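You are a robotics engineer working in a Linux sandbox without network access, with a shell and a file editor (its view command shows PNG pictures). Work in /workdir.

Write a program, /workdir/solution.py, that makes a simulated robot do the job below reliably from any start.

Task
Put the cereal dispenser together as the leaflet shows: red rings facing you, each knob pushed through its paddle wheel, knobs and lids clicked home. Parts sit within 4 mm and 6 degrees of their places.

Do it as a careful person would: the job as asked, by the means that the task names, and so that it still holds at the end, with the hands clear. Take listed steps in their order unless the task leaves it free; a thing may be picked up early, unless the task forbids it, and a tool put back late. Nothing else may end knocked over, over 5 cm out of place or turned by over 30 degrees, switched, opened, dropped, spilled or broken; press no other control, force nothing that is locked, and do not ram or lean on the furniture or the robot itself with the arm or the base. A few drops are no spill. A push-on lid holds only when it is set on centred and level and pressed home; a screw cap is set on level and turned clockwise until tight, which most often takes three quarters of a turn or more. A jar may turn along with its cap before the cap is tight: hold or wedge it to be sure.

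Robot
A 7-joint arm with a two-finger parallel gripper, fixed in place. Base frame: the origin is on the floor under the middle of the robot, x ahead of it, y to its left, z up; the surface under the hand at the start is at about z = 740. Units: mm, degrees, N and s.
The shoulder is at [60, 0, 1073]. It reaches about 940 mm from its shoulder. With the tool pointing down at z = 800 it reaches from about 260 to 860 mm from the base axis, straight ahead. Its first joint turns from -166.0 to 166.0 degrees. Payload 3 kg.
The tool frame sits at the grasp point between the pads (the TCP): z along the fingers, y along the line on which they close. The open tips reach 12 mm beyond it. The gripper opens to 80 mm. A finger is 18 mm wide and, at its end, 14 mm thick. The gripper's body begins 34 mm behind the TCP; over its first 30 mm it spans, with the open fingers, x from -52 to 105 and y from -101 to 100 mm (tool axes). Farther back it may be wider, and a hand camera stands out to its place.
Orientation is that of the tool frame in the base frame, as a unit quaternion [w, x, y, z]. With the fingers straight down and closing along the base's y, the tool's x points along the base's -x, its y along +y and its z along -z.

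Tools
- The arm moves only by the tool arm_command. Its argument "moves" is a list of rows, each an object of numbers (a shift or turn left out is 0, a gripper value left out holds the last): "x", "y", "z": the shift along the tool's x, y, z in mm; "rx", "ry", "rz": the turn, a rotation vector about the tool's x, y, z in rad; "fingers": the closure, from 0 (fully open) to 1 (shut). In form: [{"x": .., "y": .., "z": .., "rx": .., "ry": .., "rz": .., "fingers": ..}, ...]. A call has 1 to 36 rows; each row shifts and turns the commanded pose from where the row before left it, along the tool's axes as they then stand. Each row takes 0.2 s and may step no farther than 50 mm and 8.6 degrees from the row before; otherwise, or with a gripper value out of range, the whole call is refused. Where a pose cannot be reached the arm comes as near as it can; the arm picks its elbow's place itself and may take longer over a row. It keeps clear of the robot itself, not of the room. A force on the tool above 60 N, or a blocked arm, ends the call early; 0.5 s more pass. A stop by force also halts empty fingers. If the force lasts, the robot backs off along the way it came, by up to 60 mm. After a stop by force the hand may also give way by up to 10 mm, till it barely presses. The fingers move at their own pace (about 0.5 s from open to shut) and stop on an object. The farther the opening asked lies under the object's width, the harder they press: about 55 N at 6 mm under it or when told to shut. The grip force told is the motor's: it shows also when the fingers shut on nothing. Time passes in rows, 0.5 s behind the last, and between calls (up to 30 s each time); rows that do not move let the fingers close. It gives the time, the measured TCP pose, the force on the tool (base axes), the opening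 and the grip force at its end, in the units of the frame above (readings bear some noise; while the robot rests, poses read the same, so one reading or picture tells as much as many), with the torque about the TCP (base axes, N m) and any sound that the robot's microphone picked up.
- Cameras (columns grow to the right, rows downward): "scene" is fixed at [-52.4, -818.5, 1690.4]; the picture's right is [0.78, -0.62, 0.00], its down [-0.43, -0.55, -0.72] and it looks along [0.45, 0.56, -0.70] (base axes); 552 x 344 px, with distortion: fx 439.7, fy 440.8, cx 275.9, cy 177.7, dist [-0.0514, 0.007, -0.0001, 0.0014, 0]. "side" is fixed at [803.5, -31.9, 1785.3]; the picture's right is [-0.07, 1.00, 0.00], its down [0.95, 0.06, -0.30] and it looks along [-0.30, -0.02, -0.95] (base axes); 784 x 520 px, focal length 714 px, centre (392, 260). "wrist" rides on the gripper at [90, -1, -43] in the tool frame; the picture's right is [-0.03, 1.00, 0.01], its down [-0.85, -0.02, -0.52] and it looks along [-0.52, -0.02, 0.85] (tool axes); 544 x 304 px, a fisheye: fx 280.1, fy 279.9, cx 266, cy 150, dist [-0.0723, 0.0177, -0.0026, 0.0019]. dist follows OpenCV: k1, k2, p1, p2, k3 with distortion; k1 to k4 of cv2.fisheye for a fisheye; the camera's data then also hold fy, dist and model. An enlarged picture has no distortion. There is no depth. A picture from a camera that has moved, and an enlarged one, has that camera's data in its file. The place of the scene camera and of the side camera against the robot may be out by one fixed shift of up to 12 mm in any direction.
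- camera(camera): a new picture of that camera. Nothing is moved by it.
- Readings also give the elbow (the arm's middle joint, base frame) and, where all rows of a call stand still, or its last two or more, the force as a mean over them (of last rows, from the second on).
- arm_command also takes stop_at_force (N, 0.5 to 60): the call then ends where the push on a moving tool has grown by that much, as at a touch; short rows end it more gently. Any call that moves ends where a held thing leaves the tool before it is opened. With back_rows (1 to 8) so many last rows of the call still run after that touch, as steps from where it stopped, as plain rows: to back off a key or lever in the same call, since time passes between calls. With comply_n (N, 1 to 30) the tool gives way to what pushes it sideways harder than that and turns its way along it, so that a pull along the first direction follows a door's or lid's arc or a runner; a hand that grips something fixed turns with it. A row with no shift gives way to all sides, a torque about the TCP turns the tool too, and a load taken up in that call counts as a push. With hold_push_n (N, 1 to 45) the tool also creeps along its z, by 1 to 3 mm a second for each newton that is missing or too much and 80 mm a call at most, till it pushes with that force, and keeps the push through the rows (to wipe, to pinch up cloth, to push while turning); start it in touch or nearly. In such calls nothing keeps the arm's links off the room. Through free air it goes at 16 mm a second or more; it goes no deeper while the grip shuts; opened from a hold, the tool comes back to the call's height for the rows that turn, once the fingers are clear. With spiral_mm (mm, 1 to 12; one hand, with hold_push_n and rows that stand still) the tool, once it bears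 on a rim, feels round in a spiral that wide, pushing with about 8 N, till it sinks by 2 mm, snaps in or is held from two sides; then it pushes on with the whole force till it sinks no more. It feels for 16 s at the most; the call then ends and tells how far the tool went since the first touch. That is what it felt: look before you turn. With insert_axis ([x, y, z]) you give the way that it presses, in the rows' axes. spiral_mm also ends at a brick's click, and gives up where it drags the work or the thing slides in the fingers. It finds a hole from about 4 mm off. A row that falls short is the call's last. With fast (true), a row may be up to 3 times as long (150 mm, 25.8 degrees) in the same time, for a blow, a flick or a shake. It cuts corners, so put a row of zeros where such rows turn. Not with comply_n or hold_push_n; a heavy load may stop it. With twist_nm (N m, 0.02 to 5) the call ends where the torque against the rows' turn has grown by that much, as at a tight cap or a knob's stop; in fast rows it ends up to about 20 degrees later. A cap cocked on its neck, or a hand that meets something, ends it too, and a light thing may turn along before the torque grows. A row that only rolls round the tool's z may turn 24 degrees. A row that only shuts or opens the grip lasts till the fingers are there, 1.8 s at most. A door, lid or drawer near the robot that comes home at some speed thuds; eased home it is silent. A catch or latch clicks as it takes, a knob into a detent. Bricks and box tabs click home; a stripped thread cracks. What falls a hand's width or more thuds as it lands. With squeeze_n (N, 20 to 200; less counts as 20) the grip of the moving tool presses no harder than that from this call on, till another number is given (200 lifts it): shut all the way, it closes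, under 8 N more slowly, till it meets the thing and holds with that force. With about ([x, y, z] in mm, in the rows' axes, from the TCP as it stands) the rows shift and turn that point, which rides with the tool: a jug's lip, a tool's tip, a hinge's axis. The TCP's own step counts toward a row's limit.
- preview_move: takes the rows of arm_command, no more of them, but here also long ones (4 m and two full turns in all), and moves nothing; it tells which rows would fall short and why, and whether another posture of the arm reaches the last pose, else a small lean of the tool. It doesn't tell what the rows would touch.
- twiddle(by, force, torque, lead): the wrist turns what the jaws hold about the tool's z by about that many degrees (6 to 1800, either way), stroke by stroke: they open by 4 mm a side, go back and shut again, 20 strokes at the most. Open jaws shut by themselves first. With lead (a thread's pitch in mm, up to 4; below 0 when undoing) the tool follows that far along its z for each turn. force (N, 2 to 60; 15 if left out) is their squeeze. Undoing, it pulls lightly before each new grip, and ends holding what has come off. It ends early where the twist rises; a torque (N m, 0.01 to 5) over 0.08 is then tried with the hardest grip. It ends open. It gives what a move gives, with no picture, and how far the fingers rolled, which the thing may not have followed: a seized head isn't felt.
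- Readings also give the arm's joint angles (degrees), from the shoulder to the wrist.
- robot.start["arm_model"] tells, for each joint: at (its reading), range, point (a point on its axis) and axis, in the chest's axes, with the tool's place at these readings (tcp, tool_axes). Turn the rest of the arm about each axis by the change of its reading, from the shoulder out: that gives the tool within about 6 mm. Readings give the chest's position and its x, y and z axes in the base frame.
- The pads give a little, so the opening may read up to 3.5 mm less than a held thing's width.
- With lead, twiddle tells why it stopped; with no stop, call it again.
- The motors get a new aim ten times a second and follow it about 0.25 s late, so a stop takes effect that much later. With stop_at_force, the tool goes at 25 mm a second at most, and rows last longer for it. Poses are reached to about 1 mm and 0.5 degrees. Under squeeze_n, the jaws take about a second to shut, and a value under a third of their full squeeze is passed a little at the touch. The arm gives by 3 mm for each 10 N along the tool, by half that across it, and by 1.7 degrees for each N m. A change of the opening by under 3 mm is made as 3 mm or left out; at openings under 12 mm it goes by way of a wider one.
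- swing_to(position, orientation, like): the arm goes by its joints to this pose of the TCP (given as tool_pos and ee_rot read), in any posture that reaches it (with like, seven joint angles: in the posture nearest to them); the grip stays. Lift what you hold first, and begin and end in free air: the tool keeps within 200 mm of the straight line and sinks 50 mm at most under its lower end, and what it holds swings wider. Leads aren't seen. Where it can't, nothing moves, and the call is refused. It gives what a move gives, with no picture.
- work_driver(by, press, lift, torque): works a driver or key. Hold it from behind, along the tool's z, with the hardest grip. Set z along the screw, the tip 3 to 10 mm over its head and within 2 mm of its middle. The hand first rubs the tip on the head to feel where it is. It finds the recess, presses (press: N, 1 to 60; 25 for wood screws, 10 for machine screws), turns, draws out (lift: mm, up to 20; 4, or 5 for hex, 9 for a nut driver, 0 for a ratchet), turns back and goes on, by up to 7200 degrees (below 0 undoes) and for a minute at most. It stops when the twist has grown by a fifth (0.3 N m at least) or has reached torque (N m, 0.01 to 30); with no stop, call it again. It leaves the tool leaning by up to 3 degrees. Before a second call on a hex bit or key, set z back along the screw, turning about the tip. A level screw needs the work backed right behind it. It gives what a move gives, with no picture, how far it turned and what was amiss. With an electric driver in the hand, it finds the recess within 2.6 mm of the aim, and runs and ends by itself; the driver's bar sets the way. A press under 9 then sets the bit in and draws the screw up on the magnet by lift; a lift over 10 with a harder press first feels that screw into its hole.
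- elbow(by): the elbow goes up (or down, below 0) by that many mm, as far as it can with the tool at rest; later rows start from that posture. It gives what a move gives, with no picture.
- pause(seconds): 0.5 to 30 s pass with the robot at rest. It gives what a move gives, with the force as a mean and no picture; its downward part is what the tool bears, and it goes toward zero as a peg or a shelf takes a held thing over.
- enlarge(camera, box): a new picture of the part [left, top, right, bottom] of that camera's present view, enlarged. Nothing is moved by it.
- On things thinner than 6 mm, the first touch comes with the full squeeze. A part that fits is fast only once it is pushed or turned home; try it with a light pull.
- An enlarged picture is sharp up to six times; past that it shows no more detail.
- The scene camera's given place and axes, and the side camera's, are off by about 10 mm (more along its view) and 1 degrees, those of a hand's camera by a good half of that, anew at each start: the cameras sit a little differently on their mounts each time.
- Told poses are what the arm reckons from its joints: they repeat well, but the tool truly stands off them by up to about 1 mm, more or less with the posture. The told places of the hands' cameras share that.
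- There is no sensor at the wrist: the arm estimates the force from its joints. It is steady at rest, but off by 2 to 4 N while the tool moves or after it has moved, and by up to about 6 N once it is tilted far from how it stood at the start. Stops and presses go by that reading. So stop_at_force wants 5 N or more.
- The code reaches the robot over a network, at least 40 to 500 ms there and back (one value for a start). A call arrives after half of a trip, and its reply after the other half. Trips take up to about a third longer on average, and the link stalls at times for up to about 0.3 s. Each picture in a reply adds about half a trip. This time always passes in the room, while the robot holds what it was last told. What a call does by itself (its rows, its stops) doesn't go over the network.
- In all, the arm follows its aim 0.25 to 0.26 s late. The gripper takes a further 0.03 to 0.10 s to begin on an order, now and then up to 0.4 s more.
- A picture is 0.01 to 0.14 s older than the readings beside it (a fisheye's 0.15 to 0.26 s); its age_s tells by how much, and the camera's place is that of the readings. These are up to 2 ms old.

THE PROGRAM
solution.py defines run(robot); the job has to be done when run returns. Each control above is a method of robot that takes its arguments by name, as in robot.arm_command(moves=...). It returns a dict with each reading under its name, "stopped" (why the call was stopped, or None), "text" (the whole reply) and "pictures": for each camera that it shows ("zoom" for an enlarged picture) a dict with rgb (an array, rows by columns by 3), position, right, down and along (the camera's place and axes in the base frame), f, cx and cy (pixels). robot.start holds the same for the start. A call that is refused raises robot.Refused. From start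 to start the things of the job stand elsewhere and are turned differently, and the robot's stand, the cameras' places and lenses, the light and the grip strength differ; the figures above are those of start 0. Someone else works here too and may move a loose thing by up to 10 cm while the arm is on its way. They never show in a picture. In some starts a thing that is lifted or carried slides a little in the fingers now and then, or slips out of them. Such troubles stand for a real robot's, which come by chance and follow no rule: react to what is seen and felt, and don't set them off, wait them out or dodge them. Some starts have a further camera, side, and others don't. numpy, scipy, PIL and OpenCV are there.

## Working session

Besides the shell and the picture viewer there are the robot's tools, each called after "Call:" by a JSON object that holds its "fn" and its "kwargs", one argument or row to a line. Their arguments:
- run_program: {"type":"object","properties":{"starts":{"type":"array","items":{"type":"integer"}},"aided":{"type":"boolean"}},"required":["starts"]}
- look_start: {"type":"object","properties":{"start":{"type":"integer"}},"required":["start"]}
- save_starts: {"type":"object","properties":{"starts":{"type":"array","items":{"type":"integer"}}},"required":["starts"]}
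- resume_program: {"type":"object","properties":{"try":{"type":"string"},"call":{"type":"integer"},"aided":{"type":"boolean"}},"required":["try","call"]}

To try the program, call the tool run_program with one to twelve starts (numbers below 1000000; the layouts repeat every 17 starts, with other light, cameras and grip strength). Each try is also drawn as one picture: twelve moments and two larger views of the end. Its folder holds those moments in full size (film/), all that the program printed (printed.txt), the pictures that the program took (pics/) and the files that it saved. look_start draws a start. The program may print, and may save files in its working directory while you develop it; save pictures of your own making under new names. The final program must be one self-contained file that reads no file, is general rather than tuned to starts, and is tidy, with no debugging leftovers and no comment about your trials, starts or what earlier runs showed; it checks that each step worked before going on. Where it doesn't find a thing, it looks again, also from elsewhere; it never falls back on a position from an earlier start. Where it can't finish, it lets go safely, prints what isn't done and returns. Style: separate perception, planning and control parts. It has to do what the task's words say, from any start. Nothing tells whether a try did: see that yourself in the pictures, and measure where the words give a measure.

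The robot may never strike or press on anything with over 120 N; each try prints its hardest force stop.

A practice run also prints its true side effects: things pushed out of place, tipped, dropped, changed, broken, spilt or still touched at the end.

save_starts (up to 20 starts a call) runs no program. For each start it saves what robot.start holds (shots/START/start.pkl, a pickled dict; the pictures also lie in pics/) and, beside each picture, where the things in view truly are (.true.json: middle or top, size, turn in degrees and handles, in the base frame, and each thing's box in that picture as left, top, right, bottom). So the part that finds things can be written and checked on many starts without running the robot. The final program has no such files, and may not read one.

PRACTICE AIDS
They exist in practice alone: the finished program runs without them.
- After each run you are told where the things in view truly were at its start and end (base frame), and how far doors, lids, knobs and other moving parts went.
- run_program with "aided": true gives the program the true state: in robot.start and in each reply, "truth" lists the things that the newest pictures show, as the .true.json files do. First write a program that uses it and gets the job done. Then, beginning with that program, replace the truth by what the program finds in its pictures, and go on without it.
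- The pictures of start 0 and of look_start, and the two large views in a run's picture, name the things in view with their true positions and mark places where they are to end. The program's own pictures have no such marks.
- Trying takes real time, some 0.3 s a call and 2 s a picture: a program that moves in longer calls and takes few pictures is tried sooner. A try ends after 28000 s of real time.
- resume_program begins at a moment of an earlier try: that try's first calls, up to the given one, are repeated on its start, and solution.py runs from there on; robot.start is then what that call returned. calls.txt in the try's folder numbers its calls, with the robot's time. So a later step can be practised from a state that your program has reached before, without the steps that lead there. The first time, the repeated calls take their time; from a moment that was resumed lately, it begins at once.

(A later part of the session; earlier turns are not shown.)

```bash
cd /workdir && cat src/l_handler.py && cat src/k_arm.py
```

```text
class Handler:
    """Takes the hand along planned routes and handles parts, checking each move by sight and touch."""

    def __init__(self, arm, scene, vision, planner):
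        self.arm, self.scene, self.vision, self.planner = arm, scene, vision, planner
        self.grip = None  # by which the held part was taken
        self.origin = None  # where it stood

    def go(self, target, pace=30.0, **options):
        """A straight move through free air."""
        if max(gap(self.arm.aim, target)) > 0.05:
            self.expect(self.arm.move(target, pace, **options), "the arm was stopped on its way")

    def creep(self, target):
        """A straight move close to the work, which a touch ends."""
        self.go(target, pace=5, stop_at_force=8)

    def back_off(self):
        """Lifts the held part, or draws the empty fingers back. A folded arm that meets its base leans away from it."""
        arm = self.arm
        target = shift(z=HOVER) @ arm.aim if self.scene.held else arm.aim @ BACK
        arrived = arm.move(target, pace=15)
        if gap(arm.pose, target)[0] > 8 and arm.joints[3] > 160:
            pivot = upright(arm.aim[:3, 3], bearing(arm.aim[:3, 3]))
            arm.move(pivot @ turn("y", 25) @ inv(pivot) @ arm.aim, pace=4)
            arrived = arm.move(shift(z=HOVER) @ arm.aim, pace=15)
        self.expect(arrived, "the arm was stopped on its way")

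    def swing(self, target, joints):
        """A move by the joints through free air; in short stages if the arm finds no way in one."""
        arm = self.arm
        try:
            self.expect(arm.swing(target, joints), "the arm was stopped on its way")
        except arm.robot.Refused:
            for stage in sweep(arm.joints, joints, 20)[1:]:
                with suppress(arm.robot.Refused):
                    self.expect(arm.swing(self.planner.kinematics.forward(stage)[0], stage), "the arm was stopped")
            self.go(target)

    def travel(self, target):
        """Goes up, across and down. Straight moves may wind the elbow aside, so the swing is checked from there."""
        arm, planner = self.arm, self.planner
        for _ in range(12):
            first, before, after, last = planner.route(arm.aim, arm.joints, target, arm.opening)
            winds_on = abs(arm.joints[2]) > 20 and before[0] is not arm.aim
            if winds_on and (way := planner.unwinding(arm.aim, arm.joints, arm.opening)):
                self.swing(*way)
            else:
                self.go(first[0])
                self.go(before[0])
            if planner.can_swing(arm.joints, after[1], arm.opening, 16):
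                break
        else:
            raise Setback("there is no free way for the arm")
        self.swing(*after)
        self.go(last[0], stop_at_force=12)
        self.go(target, stop_at_force=12)

    def hover(self, tool, height=HOVER):
        raised, _ = self.planner.above(tool, height)
        self.expect(raised is not None, "the arm does not reach there")
        self.travel(raised)

    def look_at(self, point, yaw=0.0, slant=24.0, height=SURVEY_HEIGHT):
        """Points the camera at a place, turned by yaw from looking outward. Tells whether it could."""
        view = self.planner.viewpoint(point, bearing(point) + yaw, slant, height)
        if view is not None:
            self.travel(view)
        return view is not None

    def check_hold(self):
        scene, part = self.scene, self.scene.held
        if part and self.arm.opening < self.grip.width / 2:
            part.pose = self.arm.pose @ scene.in_hand
            scene.held = scene.in_hand = None
            scene.let_fall(part)
            raise Setback(f"the {part.kind.name} slipped out of the fingers")

    def expect(self, condition, otherwise):
        self.check_hold()
        if not condition:
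            raise Setback(otherwise)

    def check_reach(self, tool, approach):
        """Asks the arm whether it gets down to the pose and up again. If not, that pose is not planned again."""
        if not self.arm.reaches([approach, tool, shift(z=HOVER) @ tool]):
            self.planner.barred.append(tool)
            raise OutOfReach("the arm does not reach there")

    def sight(self, part):
        seen = self.vision.track_held() if part is self.scene.held else self.vision.track(part, FINE)
        self.expect(seen, f"the {part.kind.name} is not where it was")

    def pick(self, part, grip):
        arm, scene = self.arm, self.scene
        self.planner.tried.append(part.pose @ grip.tool)
        arm.set_fingers(80)
        self.hover(part.pose @ grip.tool @ BACK)
        self.sight(part)
        self.check_reach(part.pose @ grip.tool, part.pose @ grip.tool @ BACK)
        arm.set_fingers(grip.opening)
        self.creep(part.pose @ grip.tool @ BACK)
        self.sight(part)
        arm.move(part.pose @ grip.tool, pace=3, stop_at_force=8)
        short = step_between(arm.pose, part.pose @ grip.tool)[:3]
        self.grip, self.origin = grip, part.pose
        least, most = max(grip.width / 2, 0.96 * grip.width - 3.5), 1.04 * grip.width + 1.6
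        if not (norm(short) < 4 and arm.set_fingers(0) and least < arm.opening < most):
            raise Setback(f"the fingers missed the {part.kind.name}")
        scene.held, scene.in_hand = part, pose(short * (1, 0, 1)) @ inv(grip.tool)
        self.back_off()

    def poke(self, part, stroke):
        """Takes the fingers through a stroke against the part, unless they meet something firm."""
        arm, before = self.arm, part.pose
        self.planner.tried.append(stroke.tools[0])
        arm.set_fingers(80)
        self.hover(stroke.tools[0] @ BACK)
        self.sight(part)
        tools = [part.pose @ inv(before) @ tool for tool in stroke.tools]
        self.check_reach(tools[0], tools[0] @ BACK)
        arm.set_fingers(stroke.opening)
        self.creep(tools[0] @ BACK)
        all(arm.move(tool, pace=2.5, stop_at_force=18) for tool in tools)
        if stroke.drag is not None:
            arm.move(pose(stroke.drag) @ arm.aim, pace=3, hold_push_n=7)
        part.pose = stroke.outcome
        self.back_off()

    def bring(self, side, turned):
        """Carries the held part over its seat and looks at the part that takes it. Gives the pose of the seat."""
        scene, part = self.scene, self.scene.held
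        host, tool = scene.host(part.kind, side), scene.seat(part.kind, side) @ turned @ inv(scene.in_hand)
        self.travel(self.planner.view_past_load(host, tool, self.arm.opening))
        self.sight(host)
        self.sight(part)
        return scene.seat(part.kind, side) @ turned

    def hold_at(self, place):
        """Takes the held part to that pose, and makes sure by sight that it is there."""
        scene = self.scene
        self.creep(place @ inv(scene.in_hand))
        self.sight(scene.held)
        self.creep(place @ inv(scene.in_hand))

    def lower(self, goal, depth):
        """Lines the held part up over a seat of that depth and sets it in."""
        height = (self.arm.aim @ self.scene.in_hand)[2, 3] - goal[2, 3]
        self.creep(shift(z=max(height - 20, depth + 25)) @ goal @ inv(self.scene.in_hand))
        self.hold_at(shift(z=depth + 8) @ goal)
        self.set_in(goal, 3.5)

    def set_in(self, goal, tolerance):
        """Takes the held part down to its seat, giving way to the rim, and feels for the seat if it stops short."""
        arm, part, tool = self.arm, self.scene.held, goal @ inv(self.scene.in_hand)
        lag = 0.6 * (arm.aim[:2, 3] - arm.pose[:2, 3])  # the share of the arm's error that lasts through a move
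        self.go(shift(*lag, -2) @ arm.aim)
        arm.move(shift(*lag, 0 if self.grip.drop else -5) @ tool, pace=3, stop_at_force=12, comply_n=3)
        self.check_hold()
        if arm.pose[2, 3] > tool[2, 3] + tolerance:
            arm.feel_in(-UP, 12)
        self.expect(arm.pose[2, 3] < tool[2, 3] + tolerance, f"the {part.kind.name} does not go into its seat")

    def press_home(self, direction, forces):
        """Pushes the held part along the direction, harder each time, until it clicks. Tells whether it did."""
        arm = self.arm
        for force in forces:
            if not arm.clicked:
                arm.move(pose((3 + 0.45 * (force + arm.force @ direction)) * direction) @ arm.aim, pace=2,
                         stop_at_force=max(6, force + arm.force @ direction))
                self.check_hold()
        arm.move(arm.pose, pace=4)
        return arm.clicked

    def tap_home(self, direction):
        """Pushes briskly, so that work which slides under a slow push is backed by its own mass."""
        arm = self.arm
        for run_up, beyond in ((12, 5), (20, 8), (25, 10)):
            if not arm.clicked:
                touching = arm.aim
                self.go(pose(-run_up * direction) @ touching, pace=4)
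                arm.move(pose(beyond * direction) @ touching, pace=45)
                self.check_hold()
                arm.move(arm.pose, pace=4)
        return arm.clicked

    def release(self):
        scene = self.scene
        scene.held.pose = self.arm.pose @ scene.in_hand
        scene.held = scene.in_hand = None
        self.arm.set_fingers(self.grip.opening)

    def put_down(self, goal):
        """Sets the held part on the table. A hand that is still over that place goes straight down."""
        arm, scene, part, planned = self.arm, self.scene, self.scene.held, goal @ self.grip.tool
        self.planner.tried.append(planned)
        if max(gap(arm.aim, shift(z=arm.aim[2, 3] - planned[2, 3]) @ planned)) > 5:
            self.hover(planned, 60)
        if goal is not self.origin:
            self.check_reach(planned, shift(z=30) @ planned)
        self.vision.track_held()
        tool = goal @ inv(scene.in_hand)
        self.creep(shift(z=30) @ tool)
        arm.move(shift(z=-6) @ tool, pace=3, stop_at_force=8 + max(0, -arm.force[2]))
        self.check_hold()
        self.release()
        part.pose = goal
        self.back_off()

    def set_down_here(self):
        """Lowers the held part onto whatever is under it, and lets go."""
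        arm = self.arm
        arm.move(shift(z=self.scene.table - arm.aim[2, 3]) @ arm.aim, pace=5, stop_at_force=8 + max(0, -arm.force[2]))
        self.release()
        self.back_off()

    def empty_hand(self):
        """Puts back what the hand holds, and takes it up from the work."""
        if not self.scene.held and self.grip and self.arm.opening < self.grip.opening - 3:
            self.arm.set_fingers(self.grip.opening)
        with suppress(Setback):
            self.back_off()
        if self.scene.held:
            self.put_down(self.origin)
        raised, _ = self.planner.above(self.arm.aim, max(0, self.scene.table + 260 - self.arm.aim[2, 3]))
        if raised is not None:
            self.arm.move(raised, pace=15)


# ======================================================================================================
# Control
# ======================================================================================================

class Setback(Exception):
    """A step did not go as planned."""


class OutOfReach(Setback):
    """The arm cannot do what was planned; nothing has been touched."""


def rows_between(start, end, pace):
    """The rows of a straight move, by pace mm a row."""
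    step = step_between(start, end)
    count = max(1, int(np.ceil(max(norm(step[:3]) / pace, norm(step[3:]) / min(8.0, pace)))))
    rows = []
    for done in range(count):
        way = nudge(step * done / count)[:3, :3].T @ step[:3]
        row = np.r_[way, np.radians(step[3:])] / count
        rows.append(dict(zip(("x", "y", "z", "rx", "ry", "rz"), row.tolist())))
    return rows


class Arm:
    """Moves the tool to poses in the base frame. It tracks the commanded pose, from which rows are counted."""

    def __init__(self, robot):
        self.robot = robot
        self.clicked = False
        self._note(robot.start)
        self.aim = self.pose.copy()

    def _note(self, reply):
        axes = Rotation.from_quat(np.roll(reply["ee_rot"], -1)).as_matrix()
        self.pose = pose(reply["tool_pos"], axes)
        self.joints = np.array(reply["joint angles"])
        self.force = np.array(reply["contact_force"])
        self.opening = reply["width"]
        self.clicked |= any(sound in reply["text"] for sound in ("snap", "click"))
        self.rested = False
        return not reply["stopped"]

    def reaches(self, stops):
        """Whether straight moves through these poses are within reach. Nothing is moved."""
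        rows = [row for leg in zip([self.aim, *stops], stops) for row in rows_between(*leg, 15)]
        return "fall short" not in self.robot.preview_move(moves=rows)["text"]

    def move(self, target, pace=30.0, **options):
        """Goes straight to the pose, by pace mm a row. Tells whether it got there without being stopped."""
        rows = rows_between(self.aim, target, pace)
        arrived = all(self._note(self.robot.arm_command(moves=rows[first:first + 36], **options))
                      for first in range(0, len(rows), 36))
        distance, angle = gap(self.pose, target)
        on_course = arrived and distance < 3 + 0.6 * norm(self.force) and angle < 5
        self.aim = target.copy() if on_course and "comply_n" not in options else self.pose.copy()
        return arrived and distance < 15 + 0.5 * norm(self.force)

    def swing(self, target, joints):
        """Goes to the pose by the joints, into the given posture."""
        quaternion = np.roll(Rotation.from_matrix(target[:3, :3]).as_quat(), 1)
        arrived = self._note(self.robot.swing_to(position=target[:3, 3].tolist(), orientation=quaternion.tolist(),
                                                 like=joints.tolist()))
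        self.aim = target.copy() if arrived else self.pose.copy()
        return arrived

    def feel_in(self, direction, force):
        """Feels for a seat in a spiral while pushing along the direction."""
        axis = (self.aim[:3, :3].T @ direction).tolist()
        self._note(self.robot.arm_command(moves=[{"z": 0}] * 4, hold_push_n=force, spiral_mm=4, insert_axis=axis))
        self.aim = self.pose.copy()

    def set_fingers(self, opening):
        """Opens or shuts the fingers. Tells whether that went without being stopped."""
        return self._note(self.robot.arm_command(moves=[{"fingers": float(np.clip(1 - opening / 80, 0, 1))}]))

    def rest(self):
        """Lets the arm settle, so that pictures and forces are those of the pose that it tells."""
        if not self.rested:
            self._note(self.robot.pause(seconds=0.5))
            self.rested = True
```

```bash
cd /workdir && cat src/i_planner.py && cat src/h_kinematics.py
```

```text
SURVEY_HEIGHT = 410  # of the camera over the table; the hand then passes over everything on it
BACK = shift(z=-40)  # from a grip to where the fingers are clear of the part
HOVER = 45  # from that much higher still, the part is in the middle of the picture


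@dataclass(eq=False)
class Grip:
    tool: np.ndarray  # the tool's pose in the part's frame
    width: float  # of the part between the pads
    opening: float  # of the fingers before and after
    drop: float  # how far over its seat the part is let go, where the fingers cannot follow it


@dataclass
class Stroke:
    """A push with the fingertips."""
    tools: list  # the poses through which the tool goes
    opening: float
    outcome: np.ndarray  # about where the part will then lie
    drag: np.ndarray = None  # the way along which the tips then draw the part that they bear on


def grips(kind, scale, for_fitting):
    """The ways to hold a part. There are more of them for only moving it about the table or turning it over."""
    def grip(spot, yaw, pitch, width, drop=0.0, play=11.0):
        return Grip(hand(scale * np.array(spot), yaw, pitch), scale * width, min(80, scale * width + play), drop)

    others = []
    if kind is STAND:  # by the bridge between its holes
        fitting = [grip((6, 0, 108), yaw, 0, 75) for yaw in (0, 180)]
    elif kind is TRAY:  # by a side wall, short of the shelf
        fitting = [grip((x, y, 18.5), 0, pitch, 2.7, play=20)
                   for y, (x, pitch) in product((-98.6, 98.6), ((-28, 10), (-38, 0), (-42, -8)))]
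        others = [grip((0, y, 18.5), 0, -30, 2.7, play=20) for y in (-98.6, 98.6)]
    elif kind is CHUTE:  # across two walls
        fitting = [grip((0, 0, 49), 0, pitch, 56) for pitch in (0, 18, -18, 34, -36)]
        others = [grip((side * x, 0, z), 0, side * pitch, 56) for side in (-1, 1)
                  for x, z, pitch in ((-12, 48, 30), (-12, 48, 60), (-12, 40, 90), (-16, 28, 118), (-16, 26, 152))]
        others.append(grip((0, 0, 25), 0, 180, 56))
    elif kind is WHEEL:  # by its two ends, or by the rim of one
        fitting = [grip((0, 0, 21), 90, 0, 46, drop=6)]
        fitting += [grip((x, 0, 1), 0, pitch, 45, drop=26 + abs(pitch) / 6)
                    for x, pitch in ((-19, 0), (-19, 18), (-19, 32), (19, -25))]
        others = [grip((-19, 0, 0), 0, pitch, 45) for pitch in (65, 90)]
    elif kind is KNOB:  # by the wing's ends, with the camera over the shaft
        height = 13.8 / scale - 7.8  # the tips must not graze the table as they shut
        fitting = [grip((2, 0, height), 180, 0, 41.5)]
        others = [grip((x, 0, height + abs(pitch) / 10), yaw, pitch, width) for (x, width), (yaw, pitch) in
                  product(((2, 41.5), (33, 7.9)), ((0, 0), (0, -15), (0, -30), (180, 0)))]
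    elif kind is HOPPER:  # by a wall, toward the corner over which the hand leans; else by its neck or skirt
        fitting = [grip((np.clip(-0.45 * pitch, -14, 14), y, min(125, 117 + abs(pitch) / 3)), 0, pitch, 2.9, play=14)
                   for y, pitch in product((-41.4, 41.4), (0, 13, -13, 24, -24, 35, -35, 45, -45))]
        others = [grip((-20 * side, 0, 15 + pitch / 10), 0, side * pitch, 53)
                  for side, pitch in product((-1, 1), (65, 90, 115))]
        others += [grip((x, 0, 4), 0, pitch, 64.4) for x, pitch in ((0, 180), (-20, 140), (20, -125))]
    else:  # a lid, by its handle
        fitting = [grip((0, 0, 27 + abs(pitch) / 12), yaw, pitch, 22.4)
                   for yaw, pitch in product((0, 45), (0, 18, -20, -32))]
    return fitting if for_fitting else [replace(way, drop=0) for way in fitting] + others


def awkwardness(tool, joints):
    """How far the hand is from hanging straight down with its camera toward the robot, and the arm from plain."""
    yaw = wrap(bearing(tool[:3, 1]) - 90 - bearing(tool[:3, 3]))
    return (180 - lean(tool)) / 15 + abs(yaw) / 90 + (abs(joints[2]) + abs(joints[4])) / 20


def strain(place):
    """How far a place on the table is from where the arm works with ease."""
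    reach = norm(place[:2, 3])
    return abs(reach - 520) / 3 + 2 * max(420 - reach, 0)


def cheapest(rated):
    """Of some plans, each with its cost before it, the best one that can be done; or None."""
    cost, plan = min(rated, key=itemgetter(0), default=(np.inf, None))
    return plan if cost < np.inf else None


class Planner:
    """Chooses grips, viewpoints and routes that the arm reaches and that keep clear of the work."""

    def __init__(self, reading, scene, vision):
        self.kinematics, self.scene, self.vision = Kinematics(reading), scene, vision
        self.tried = []  # tool poses that were used before, so that a second attempt differs from the first
        self.barred = []  # tool poses that the arm turned out not to reach
        self.body = np.concatenate([lattice(low, high, 16) for low, high in (
            ((-26, -102, -110), (26, 102, -34)), ((-52, -45, -110), (33, 45, -34)), ((-32, -75, -110), (32, 75, -34)))])
        self.camera = np.r_[lattice((-18, -24, -30), (20, 24, 14), 16), lattice((-55, -20, -90), (20, 20, -30), 25)]

    def arm_balls(self, joints):
        """The tool's pose, and the middles and radii of balls that cover the hand, its camera and the forearm."""
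        tool = self.kinematics.forward(joints)[0]
        middles, radii = self.kinematics.forearm(joints)
        points = carry(tool, np.r_[self.body, self.camera + self.vision.mount[:3, 3]])
        return tool, np.r_[points, middles], np.r_[np.zeros(len(points)), radii]

    def room(self, joints, opening, part, in_hand=None):
        """The least distance from the arm and its load to the work. The fingers are free to touch the part."""
        tool, middles, radii = self.arm_balls(joints)
        if in_hand is not None:
            load = self.scene.bulk(part.kind, tool @ in_hand)
            middles, radii = np.r_[middles, load], np.r_[radii, np.zeros(len(load))]
        fingers = [carry(tool @ place, FINGER_BULK.triangles[:, 0]) for place in finger_places(opening)]
        return min(self.scene.distance(np.concatenate(fingers), part).min(),
                   (np.minimum(self.scene.distance(middles, part), middles[:, 2] - self.scene.table) - radii).min())

    def wall_room(self, joints):
        _, middles, radii = self.arm_balls(joints)
        return (self.scene.wall_gap(middles) - radii).min()

    def above(self, tool, height):
        """The pose that much higher and its joint angles, drawn toward the middle of the arm's reach if need be."""
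        outward = unit(tool[:3, 3] * (1, 1, 0)) * np.sign(550 - norm(tool[:2, 3]))
        for drawn in (0, 25, 50, 90, 140):
            raised = pose(height * UP + min(drawn, height) * outward) @ tool
            joints = self.kinematics.posture(raised)
            if joints is not None and self.wall_room(joints) > 3:
                return raised, joints
        return None, None

    def cost(self, tool, opening, part):
        """What speaks against coming to this pose and leaving it again; infinite if that cannot be done."""
        if lean(tool) < 114 or abs(tool[2, 1]) > 0.42 or any(max(gap(tool, other)) < 12 for other in self.barred):
            return np.inf
        joints = self.kinematics.posture(tool)
        if joints is None or abs(joints[2]) > 25:
            return np.inf
        room = min(self.room(joints, opening, part), self.wall_room(joints) - 4)
        ways = map(self.kinematics.posture, (shift(z=HOVER) @ tool, tool @ BACK))
        if room < 1 or any(way is None or self.room(way, opening, part) < 1 for way in ways):
            return np.inf
        middles, radii = self.kinematics.forearm(joints)
        wander = 3 * (abs(joints[2]) - 6)  # an elbow that stands aside drifts farther in straight moves
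        if (self.scene.distance(middles, part) - radii).min() < wander or self.above(tool @ BACK, HOVER)[0] is None:
            return np.inf
        overhang = self.scene.overhang(self.arm_balls(joints)[1]).max()
        repeats = sum(max(gap(tool, other)) < 8 for other in self.tried)
        return awkwardness(tool, joints) + max(0, 16 - room) / 3 + max(0, overhang - 30) / 30 + 2 * repeats

    def takings(self, parts, for_fitting):
        """The ways to take up one of some like parts: the cost, the part, the grip and the spin that it is under."""
        kind = parts[0].kind
        ways = [(self.cost(part.pose @ spun @ grip.tool, grip.opening, part), part, grip, spun)
                for part, grip, spun in product(parts, grips(kind, self.scene.scale, for_fitting), kind.spins)]
        return [way for way in ways if way[0] < np.inf]

    def plan(self, takings, goal, spins_after):
        """Which part to take to the goal, by which grip, and how it is then turned there; or None."""
        plans, giving = [], {}
        for taking, part, grip, spun in takings:
            for spin in spins_after(spun):
                key = part, grip, id(spin)
                if key not in giving:
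                    tool = shift(z=grip.drop) @ goal @ spin @ grip.tool
                    giving[key] = self.cost(tool, grip.opening, part) + grip.drop / 8
                plans.append((taking + giving[key], (part, replace(grip, tool=spun @ grip.tool), spin @ inv(spun))))
        return cheapest(plans)

    def plan_fitting(self, parts, seat):
        """A plan for one of some like parts. A chute has to stand, so that its ring is known, and keeps its front."""
        kind, takings = parts[0].kind, self.takings(parts, True)
        if kind is CHUTE:
            return self.plan([way for way in takings if lean(way[1].pose) < 45], seat, lambda spun: [spun])
        return self.plan(takings, seat, lambda _: [spin for spin in kind.spins if lean(spin) < 1])

    def moves(self, part, lies, count):
        """Plans, each with its goal, for putting the part down in these lies at so many of the best free spots."""
        def demerit(spot):
            return strain(spot) - scene.distance(spot[None, :3, 3], part)[0]

        def free_goals(lie, spot):
            yaws = [*(bearing(spot[:, 3]) - 25 - np.arange(0, lie.symmetry, 45)), heading(spot)]
            goals = [scene.laid(lie, spot[:, 3], yaw) for yaw in yaws if lie.steady]
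            return [goal for goal in goals if scene.room_for(part, goal) > margin]

        scene, takings = self.scene, self.takings([part], False) if lies else []
        margin = 8 if part.kind is TRAY else 25
        for lie in lies:
            free = filter(None, (free_goals(lie, spot) for spot in sorted(scene.spots, key=demerit)))
            for goal in chain(*islice(free, count)):
                if plan := self.plan(takings, goal, lambda _: part.kind.spins):
                    yield plan, goal

    def plan_making_room(self, wanted, seat):
        """A move that sets a fallen part up, or frees a hemmed-in one: it or a neighbour goes where another was."""
        def lies_from(part, as_it_is):
            return part.kind.lies[:part.kind.lies.index(scene.lie_of(part)[0]) + as_it_is]

        scene, fallback = self.scene, None
        gaps = {part: scene.distance_to(part, scene.bulk(wanted.kind, wanted.pose)).min() - (part is wanted)
                for part in scene.parts if part.side is None}
        for part in sorted((part for part in gaps if gaps[part] < 120), key=gaps.get):
            for plan, goal in self.moves(part, lies_from(part, True), 6):
                if not fallback and scene.room_for(part, goal) > gaps[part] + 25 and gaps[part] < 60:
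                    fallback = plan, goal
                origin, part.pose = part.pose, goal
                helps = self.plan_fitting([wanted], seat) or any(self.moves(wanted, lies_from(wanted, False), 2))
                part.pose = origin
                if helps:
                    return plan, goal
        return fallback

    def plan_tipping(self, lid):
        """A stroke for a lid that lies on its handle, where it is too wide to grip; or None.

        A tilted lid is lifted over its low edge. Without room for that it is pressed level, from where it can be
        dragged away or pressed down at a better edge.
        """
        def pressing(frame, *path):
            ways = [Stroke([frame @ hand((x * scene.scale, 0, z * scene.scale + 13), yaw) for x, z in path],
                           0, lid.pose) for yaw in range(0, 360, 90)]
            return cheapest((self.cost(way.tools[-1], 0, lid), way) for way in ways)

        scene, (lie, lying) = self.scene, self.scene.lie_of(lid)
        tilted = lie is LID.lies[1]
        levelling = pressing(lying, (-20, 62), (-20, 34)) if tilted else None
        rated = [(30, levelling)]
        for yaw, pitch in product((0, 180, 90, -90), (50, 42, 34)):
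            floor = upright(lying[:3, 3], heading(lying) + yaw)
            hinge = floor @ shift(28.3 * scene.scale)
            tips = [carry(turn("y", angle), (-radius * scene.scale, 0, 0))
                    for angle, radius in np.linspace((22, 69), (112, 79), 9)]
            lift = Stroke([hinge @ hand(tip, 180, -pitch) @ shift(-9, 0, -11) for tip in tips], 0,
                          hinge @ shift(55 * scene.scale))
            stroke = pressing(floor, (28, 42), (55, 17)) if not tilted else levelling if yaw else lift
            if stroke and scene.room_for(lid, lift.outcome) > 3:
                cost = max(self.cost(lift.tools[end], 0, lid) for end in (0, -1)) + (50 - pitch) / 3
                rated.append((cost + scene.off_spots(lift.outcome) / 20 + 5 * (stroke is not lift), stroke))
        return cheapest(rated)

    def plan_dragging(self, part):
        """A stroke that bears on a low part, which cannot be gripped where it lies, and draws it into the open."""
        def demerit(drag):
            place = pose(drag) @ part.pose
            if any(scene.room_for(part, pose(share * drag) @ part.pose) <= 0 for share in (0.4, 0.7, 1)):
                return np.inf
            return (strain(place) - min(scene.room_for(part, place), 140) + scene.off_spots(place) / 2) / 8

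        scene, rated = self.scene, []
        middle, top = scene.middle(part), scene.top(part)
        drags = sorted(((demerit(drag), drag) for drag in circle(90, 0, 16)), key=itemgetter(0))[:3]
        for yaw, pitch in product(range(0, 360, 30), (0, 15, -15)) if top < scene.table + 100 else ():
            tools = [hand((*middle[:2], z), yaw, pitch) for z in (top + 20, max(scene.table + 14, middle[2] + 5))]
            if (cost := self.cost(tools[1], 0, part)) < np.inf:
                rated += [(worth + max(cost, self.cost(pose(drag) @ tools[1], 0, part)),
                           Stroke(tools, 0, pose(drag) @ part.pose, drag)) for worth, drag in drags]
        return cheapest(rated)

    def is_free(self, tool, opening):
        joints = self.kinematics.posture(tool)
        if joints is None or self.wall_room(joints) < 25:
            return False
        return self.room(joints, opening, self.scene.held, self.scene.in_hand) > 25

    def viewpoint(self, point, yaw, slant, height):
        """A pose with the camera at that height over the table, looking at the point along yaw and slanted."""
        mount, outward = self.vision.mount, bearing(point)
        tilt = np.degrees(np.arctan2(-mount[0, 2], mount[2, 2]))
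        easy_slant = np.degrees(np.arctan2(norm(point[:2]) - 420, height))
        for easing, rise in product(np.linspace(0, 1, 9), (0, 60, 120)):
            tool = hand((0, 0, 0), yaw + easing * wrap(outward - yaw), slant + easing * (easy_slant - slant) - tilt)
            camera = tool @ mount
            distance = (point[2] - self.scene.table - height - rise) / camera[2, 2]
            tool[:3, 3] = point - carry(camera, (0, 0, distance))
            if norm((tool @ mount)[:2, 3]) > 295 and self.is_free(tool, 80):
                return tool
        return None

    def view_past_load(self, target, tool, opening):
        """A pose near the given one, turned the same way, from which the held part hides little of the target."""
        scene, mount, rated = self.scene, self.vision.mount, []
        blockers = [(FINGER_BULK, inv(mount) @ place) for place in finger_places(opening)]
        blockers.append((scene.held.kind.shape, scene.sized(inv(mount) @ scene.in_hand)))
        for offset in product(range(-70, 71, 35), range(-70, 71, 35), (55, 95, 135)):
            seen = scene.sized(inv(pose(offset) @ tool @ mount) @ target.pose)
            points, _ = Sight(self.vision.whole, target.kind.shape, None, blockers).visible(seen, 8)
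            whole, _ = target.kind.shape.outline(inv(seen)[:3, 3], 8)
            rated.append((len(points) / len(whole) - norm(offset) / 500, pose(offset) @ tool))
        for _, view in sorted(rated, key=itemgetter(0), reverse=True):
            if self.is_free(view, opening):
                return view
        raise Setback(f"the {target.kind.name} cannot be seen from anywhere")

    def inboard(self, tool, joints):
        """The pose and joint angles, drawn so far from the wall that the hand can swing and turn."""
        lacking = 200 - self.scene.wall_gap(tool[:3, 3])
        drawn = pose(-lacking * self.scene.wall[:3, 1]) @ tool
        posture = self.kinematics.posture(drawn) if lacking > 0 else None
        return (tool, joints) if posture is None else (drawn, posture)

    def room_between(self, one, other, opening):
        """The least distance to the work on the way from one posture to the other."""
        return min(self.room(joints, opening, self.scene.held, self.scene.in_hand) for joints in sweep(one, other, 3))

    def can_swing(self, one, other, opening, margin):
        return (min(map(self.wall_room, sweep(one, other, 3))) > margin - 7
                and self.room_between(one, other, opening) > margin)

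    def unwinding(self, tool, joints, opening):
        """A higher pose and its plain posture, to which an arm with its elbow wound aside can swing; or None."""
        margin = min(16, self.room(joints, opening, self.scene.held, self.scene.in_hand) - 3)
        for height, yaw in product((60, 130, 200, 280), (0, 35, -35, 70, -70, 120, -120, 180)):
            raised, posture = self.above(upright(tool[:3, 3], yaw) @ pose(axes=tool[:3, :3]), height)
            if raised is not None and abs(posture[2]) < 8 and self.can_swing(joints, posture, opening, max(margin, 2)):
                return raised, posture
        return None

    def route(self, start, joints, target, opening):
        """Four poses with their joint angles: above the start, before and after the swing, and above the target."""
        for height in min(start[2, 3], target[2, 3]) + np.arange(0, 480, 30):
            first = self.above(start, height - start[2, 3]) if height > start[2, 3] + 1 else (start, joints)
            last = self.above(target, max(0, height - target[2, 3]))
            if first[0] is None or last[0] is None:
                continue
            before, after = self.inboard(*first), self.inboard(*last)
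            if (self.can_swing(before[1], after[1], opening, 22)
                    and self.room_between(first[1], before[1], opening) > 22
                    and self.room_between(after[1], last[1], opening) > 22):
                return first, before, after, last
        raise Setback("there is no free way for the arm")


# ======================================================================================================
# Planning
# ======================================================================================================

def hand(position, yaw=0.0, pitch=0.0):
    """A tool pose with the fingers down. The camera trails the heading yaw; pitch swings the tips ahead."""
    return upright(position, yaw) @ turn("y", 180 - pitch)


def sweep(one, other, step):
    """The postures, so many degrees apart at most, through which the joints go from one to the other."""
    return np.linspace(one, other, 2 + int(np.abs(other - one).max() / step))


class Kinematics:
    """The arm's joints: where they put the tool, and a posture with the elbow up for a pose."""

    def __init__(self, reading):
        model = reading["arm_model"]
        chest = pose(reading["chest position"], np.transpose(reading["chest axes"]))
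        self.zero = np.array(model["at"])
        self.points = carry(chest, model["point"])
        self.axes = unit(np.array(model["axis"]) @ chest[:3, :3].T)
        self.tool = chest @ pose(model["tcp"], np.transpose(model["tool_axes"]))
        self.low, self.high = np.transpose(model["range"]) + np.array([[5], [-5]])
        self.low[1:4], self.high[2:4] = (-62, -55, 36), (55, 169)  # the elbow stays up, neither stretched nor folded

    def forward(self, joints):
        """The tool's pose, and a point and the direction of each joint's axis."""
        link, points, axes = np.eye(4), [], []
        for point, axis, angle in zip(self.points, self.axes, joints - self.zero):
            points.append(carry(link, point))
            axes.append(link[:3, :3] @ axis)
            spin = cv2.Rodrigues(axis * np.radians(angle))[0]
            link = link @ pose(point - spin @ point, spin)
        return link @ self.tool, np.array(points), np.array(axes)

    def posture(self, target):
        """Joint angles that reach the pose, or None."""
        azimuth = bearing(target[:3, 3] - self.points[0])
        middle = (self.low[6] + self.high[6]) / 2
        roll = middle + wrap(azimuth - bearing(target[:3, 1]) + 90 - middle)
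        easy = np.clip([azimuth, 10, 0, 115, 0, 55, roll], self.low + 1, self.high - 1)
        pull = np.array([0.002, 0.002, 0.03, 0.002, 0.01, 0.002, 0.002])

        def misses(joints):
            tool = self.forward(joints)[0]
            twist = cv2.Rodrigues(tool[:3, :3] @ target[:3, :3].T)[0].ravel()
            return np.r_[tool[:3, 3] - target[:3, 3], 200 * twist, pull * (joints - easy)]

        def slopes(joints):
            tool, points, axes = self.forward(joints)
            return np.r_[np.radians(np.c_[np.cross(axes, tool[:3, 3] - points), 200 * axes].T), np.diag(pull)]

        for swivel in (0, 80, -80):
            guess = easy + swivel * np.array([0, 0, 0, 0, 1, 0, 0])
            guess[6] = np.clip(middle + wrap(roll - swivel - middle), self.low[6] + 1, self.high[6] - 1)
            best = least_squares(misses, guess, slopes, (self.low, self.high), ftol=1e-3, max_nfev=50)
            if norm(best.fun[:6]) < 1.0:
                return best.x
            if best.x[3] < self.low[3] + 2:
                break
        return None

    def forearm(self, joints):
        """Balls that cover the forearm and the wrist: their middles and radii."""
        _, points, axes = self.forward(joints)
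        wrist, along, across = points[5], axes[4], axes[5]
        last = points[6] + axes[6] * ((wrist - points[6]) @ axes[6])
        middles = [wrist, wrist + 78 * across, wrist + 80 * across - 75 * along, wrist + 45 * across - 150 * along,
                   wrist - 230 * along, last - 35 * axes[6], last + 25 * axes[6], last + 70 * axes[6]]
        return np.array(middles), np.array([55, 55, 45, 55, 60, 52, 52, 48])
```

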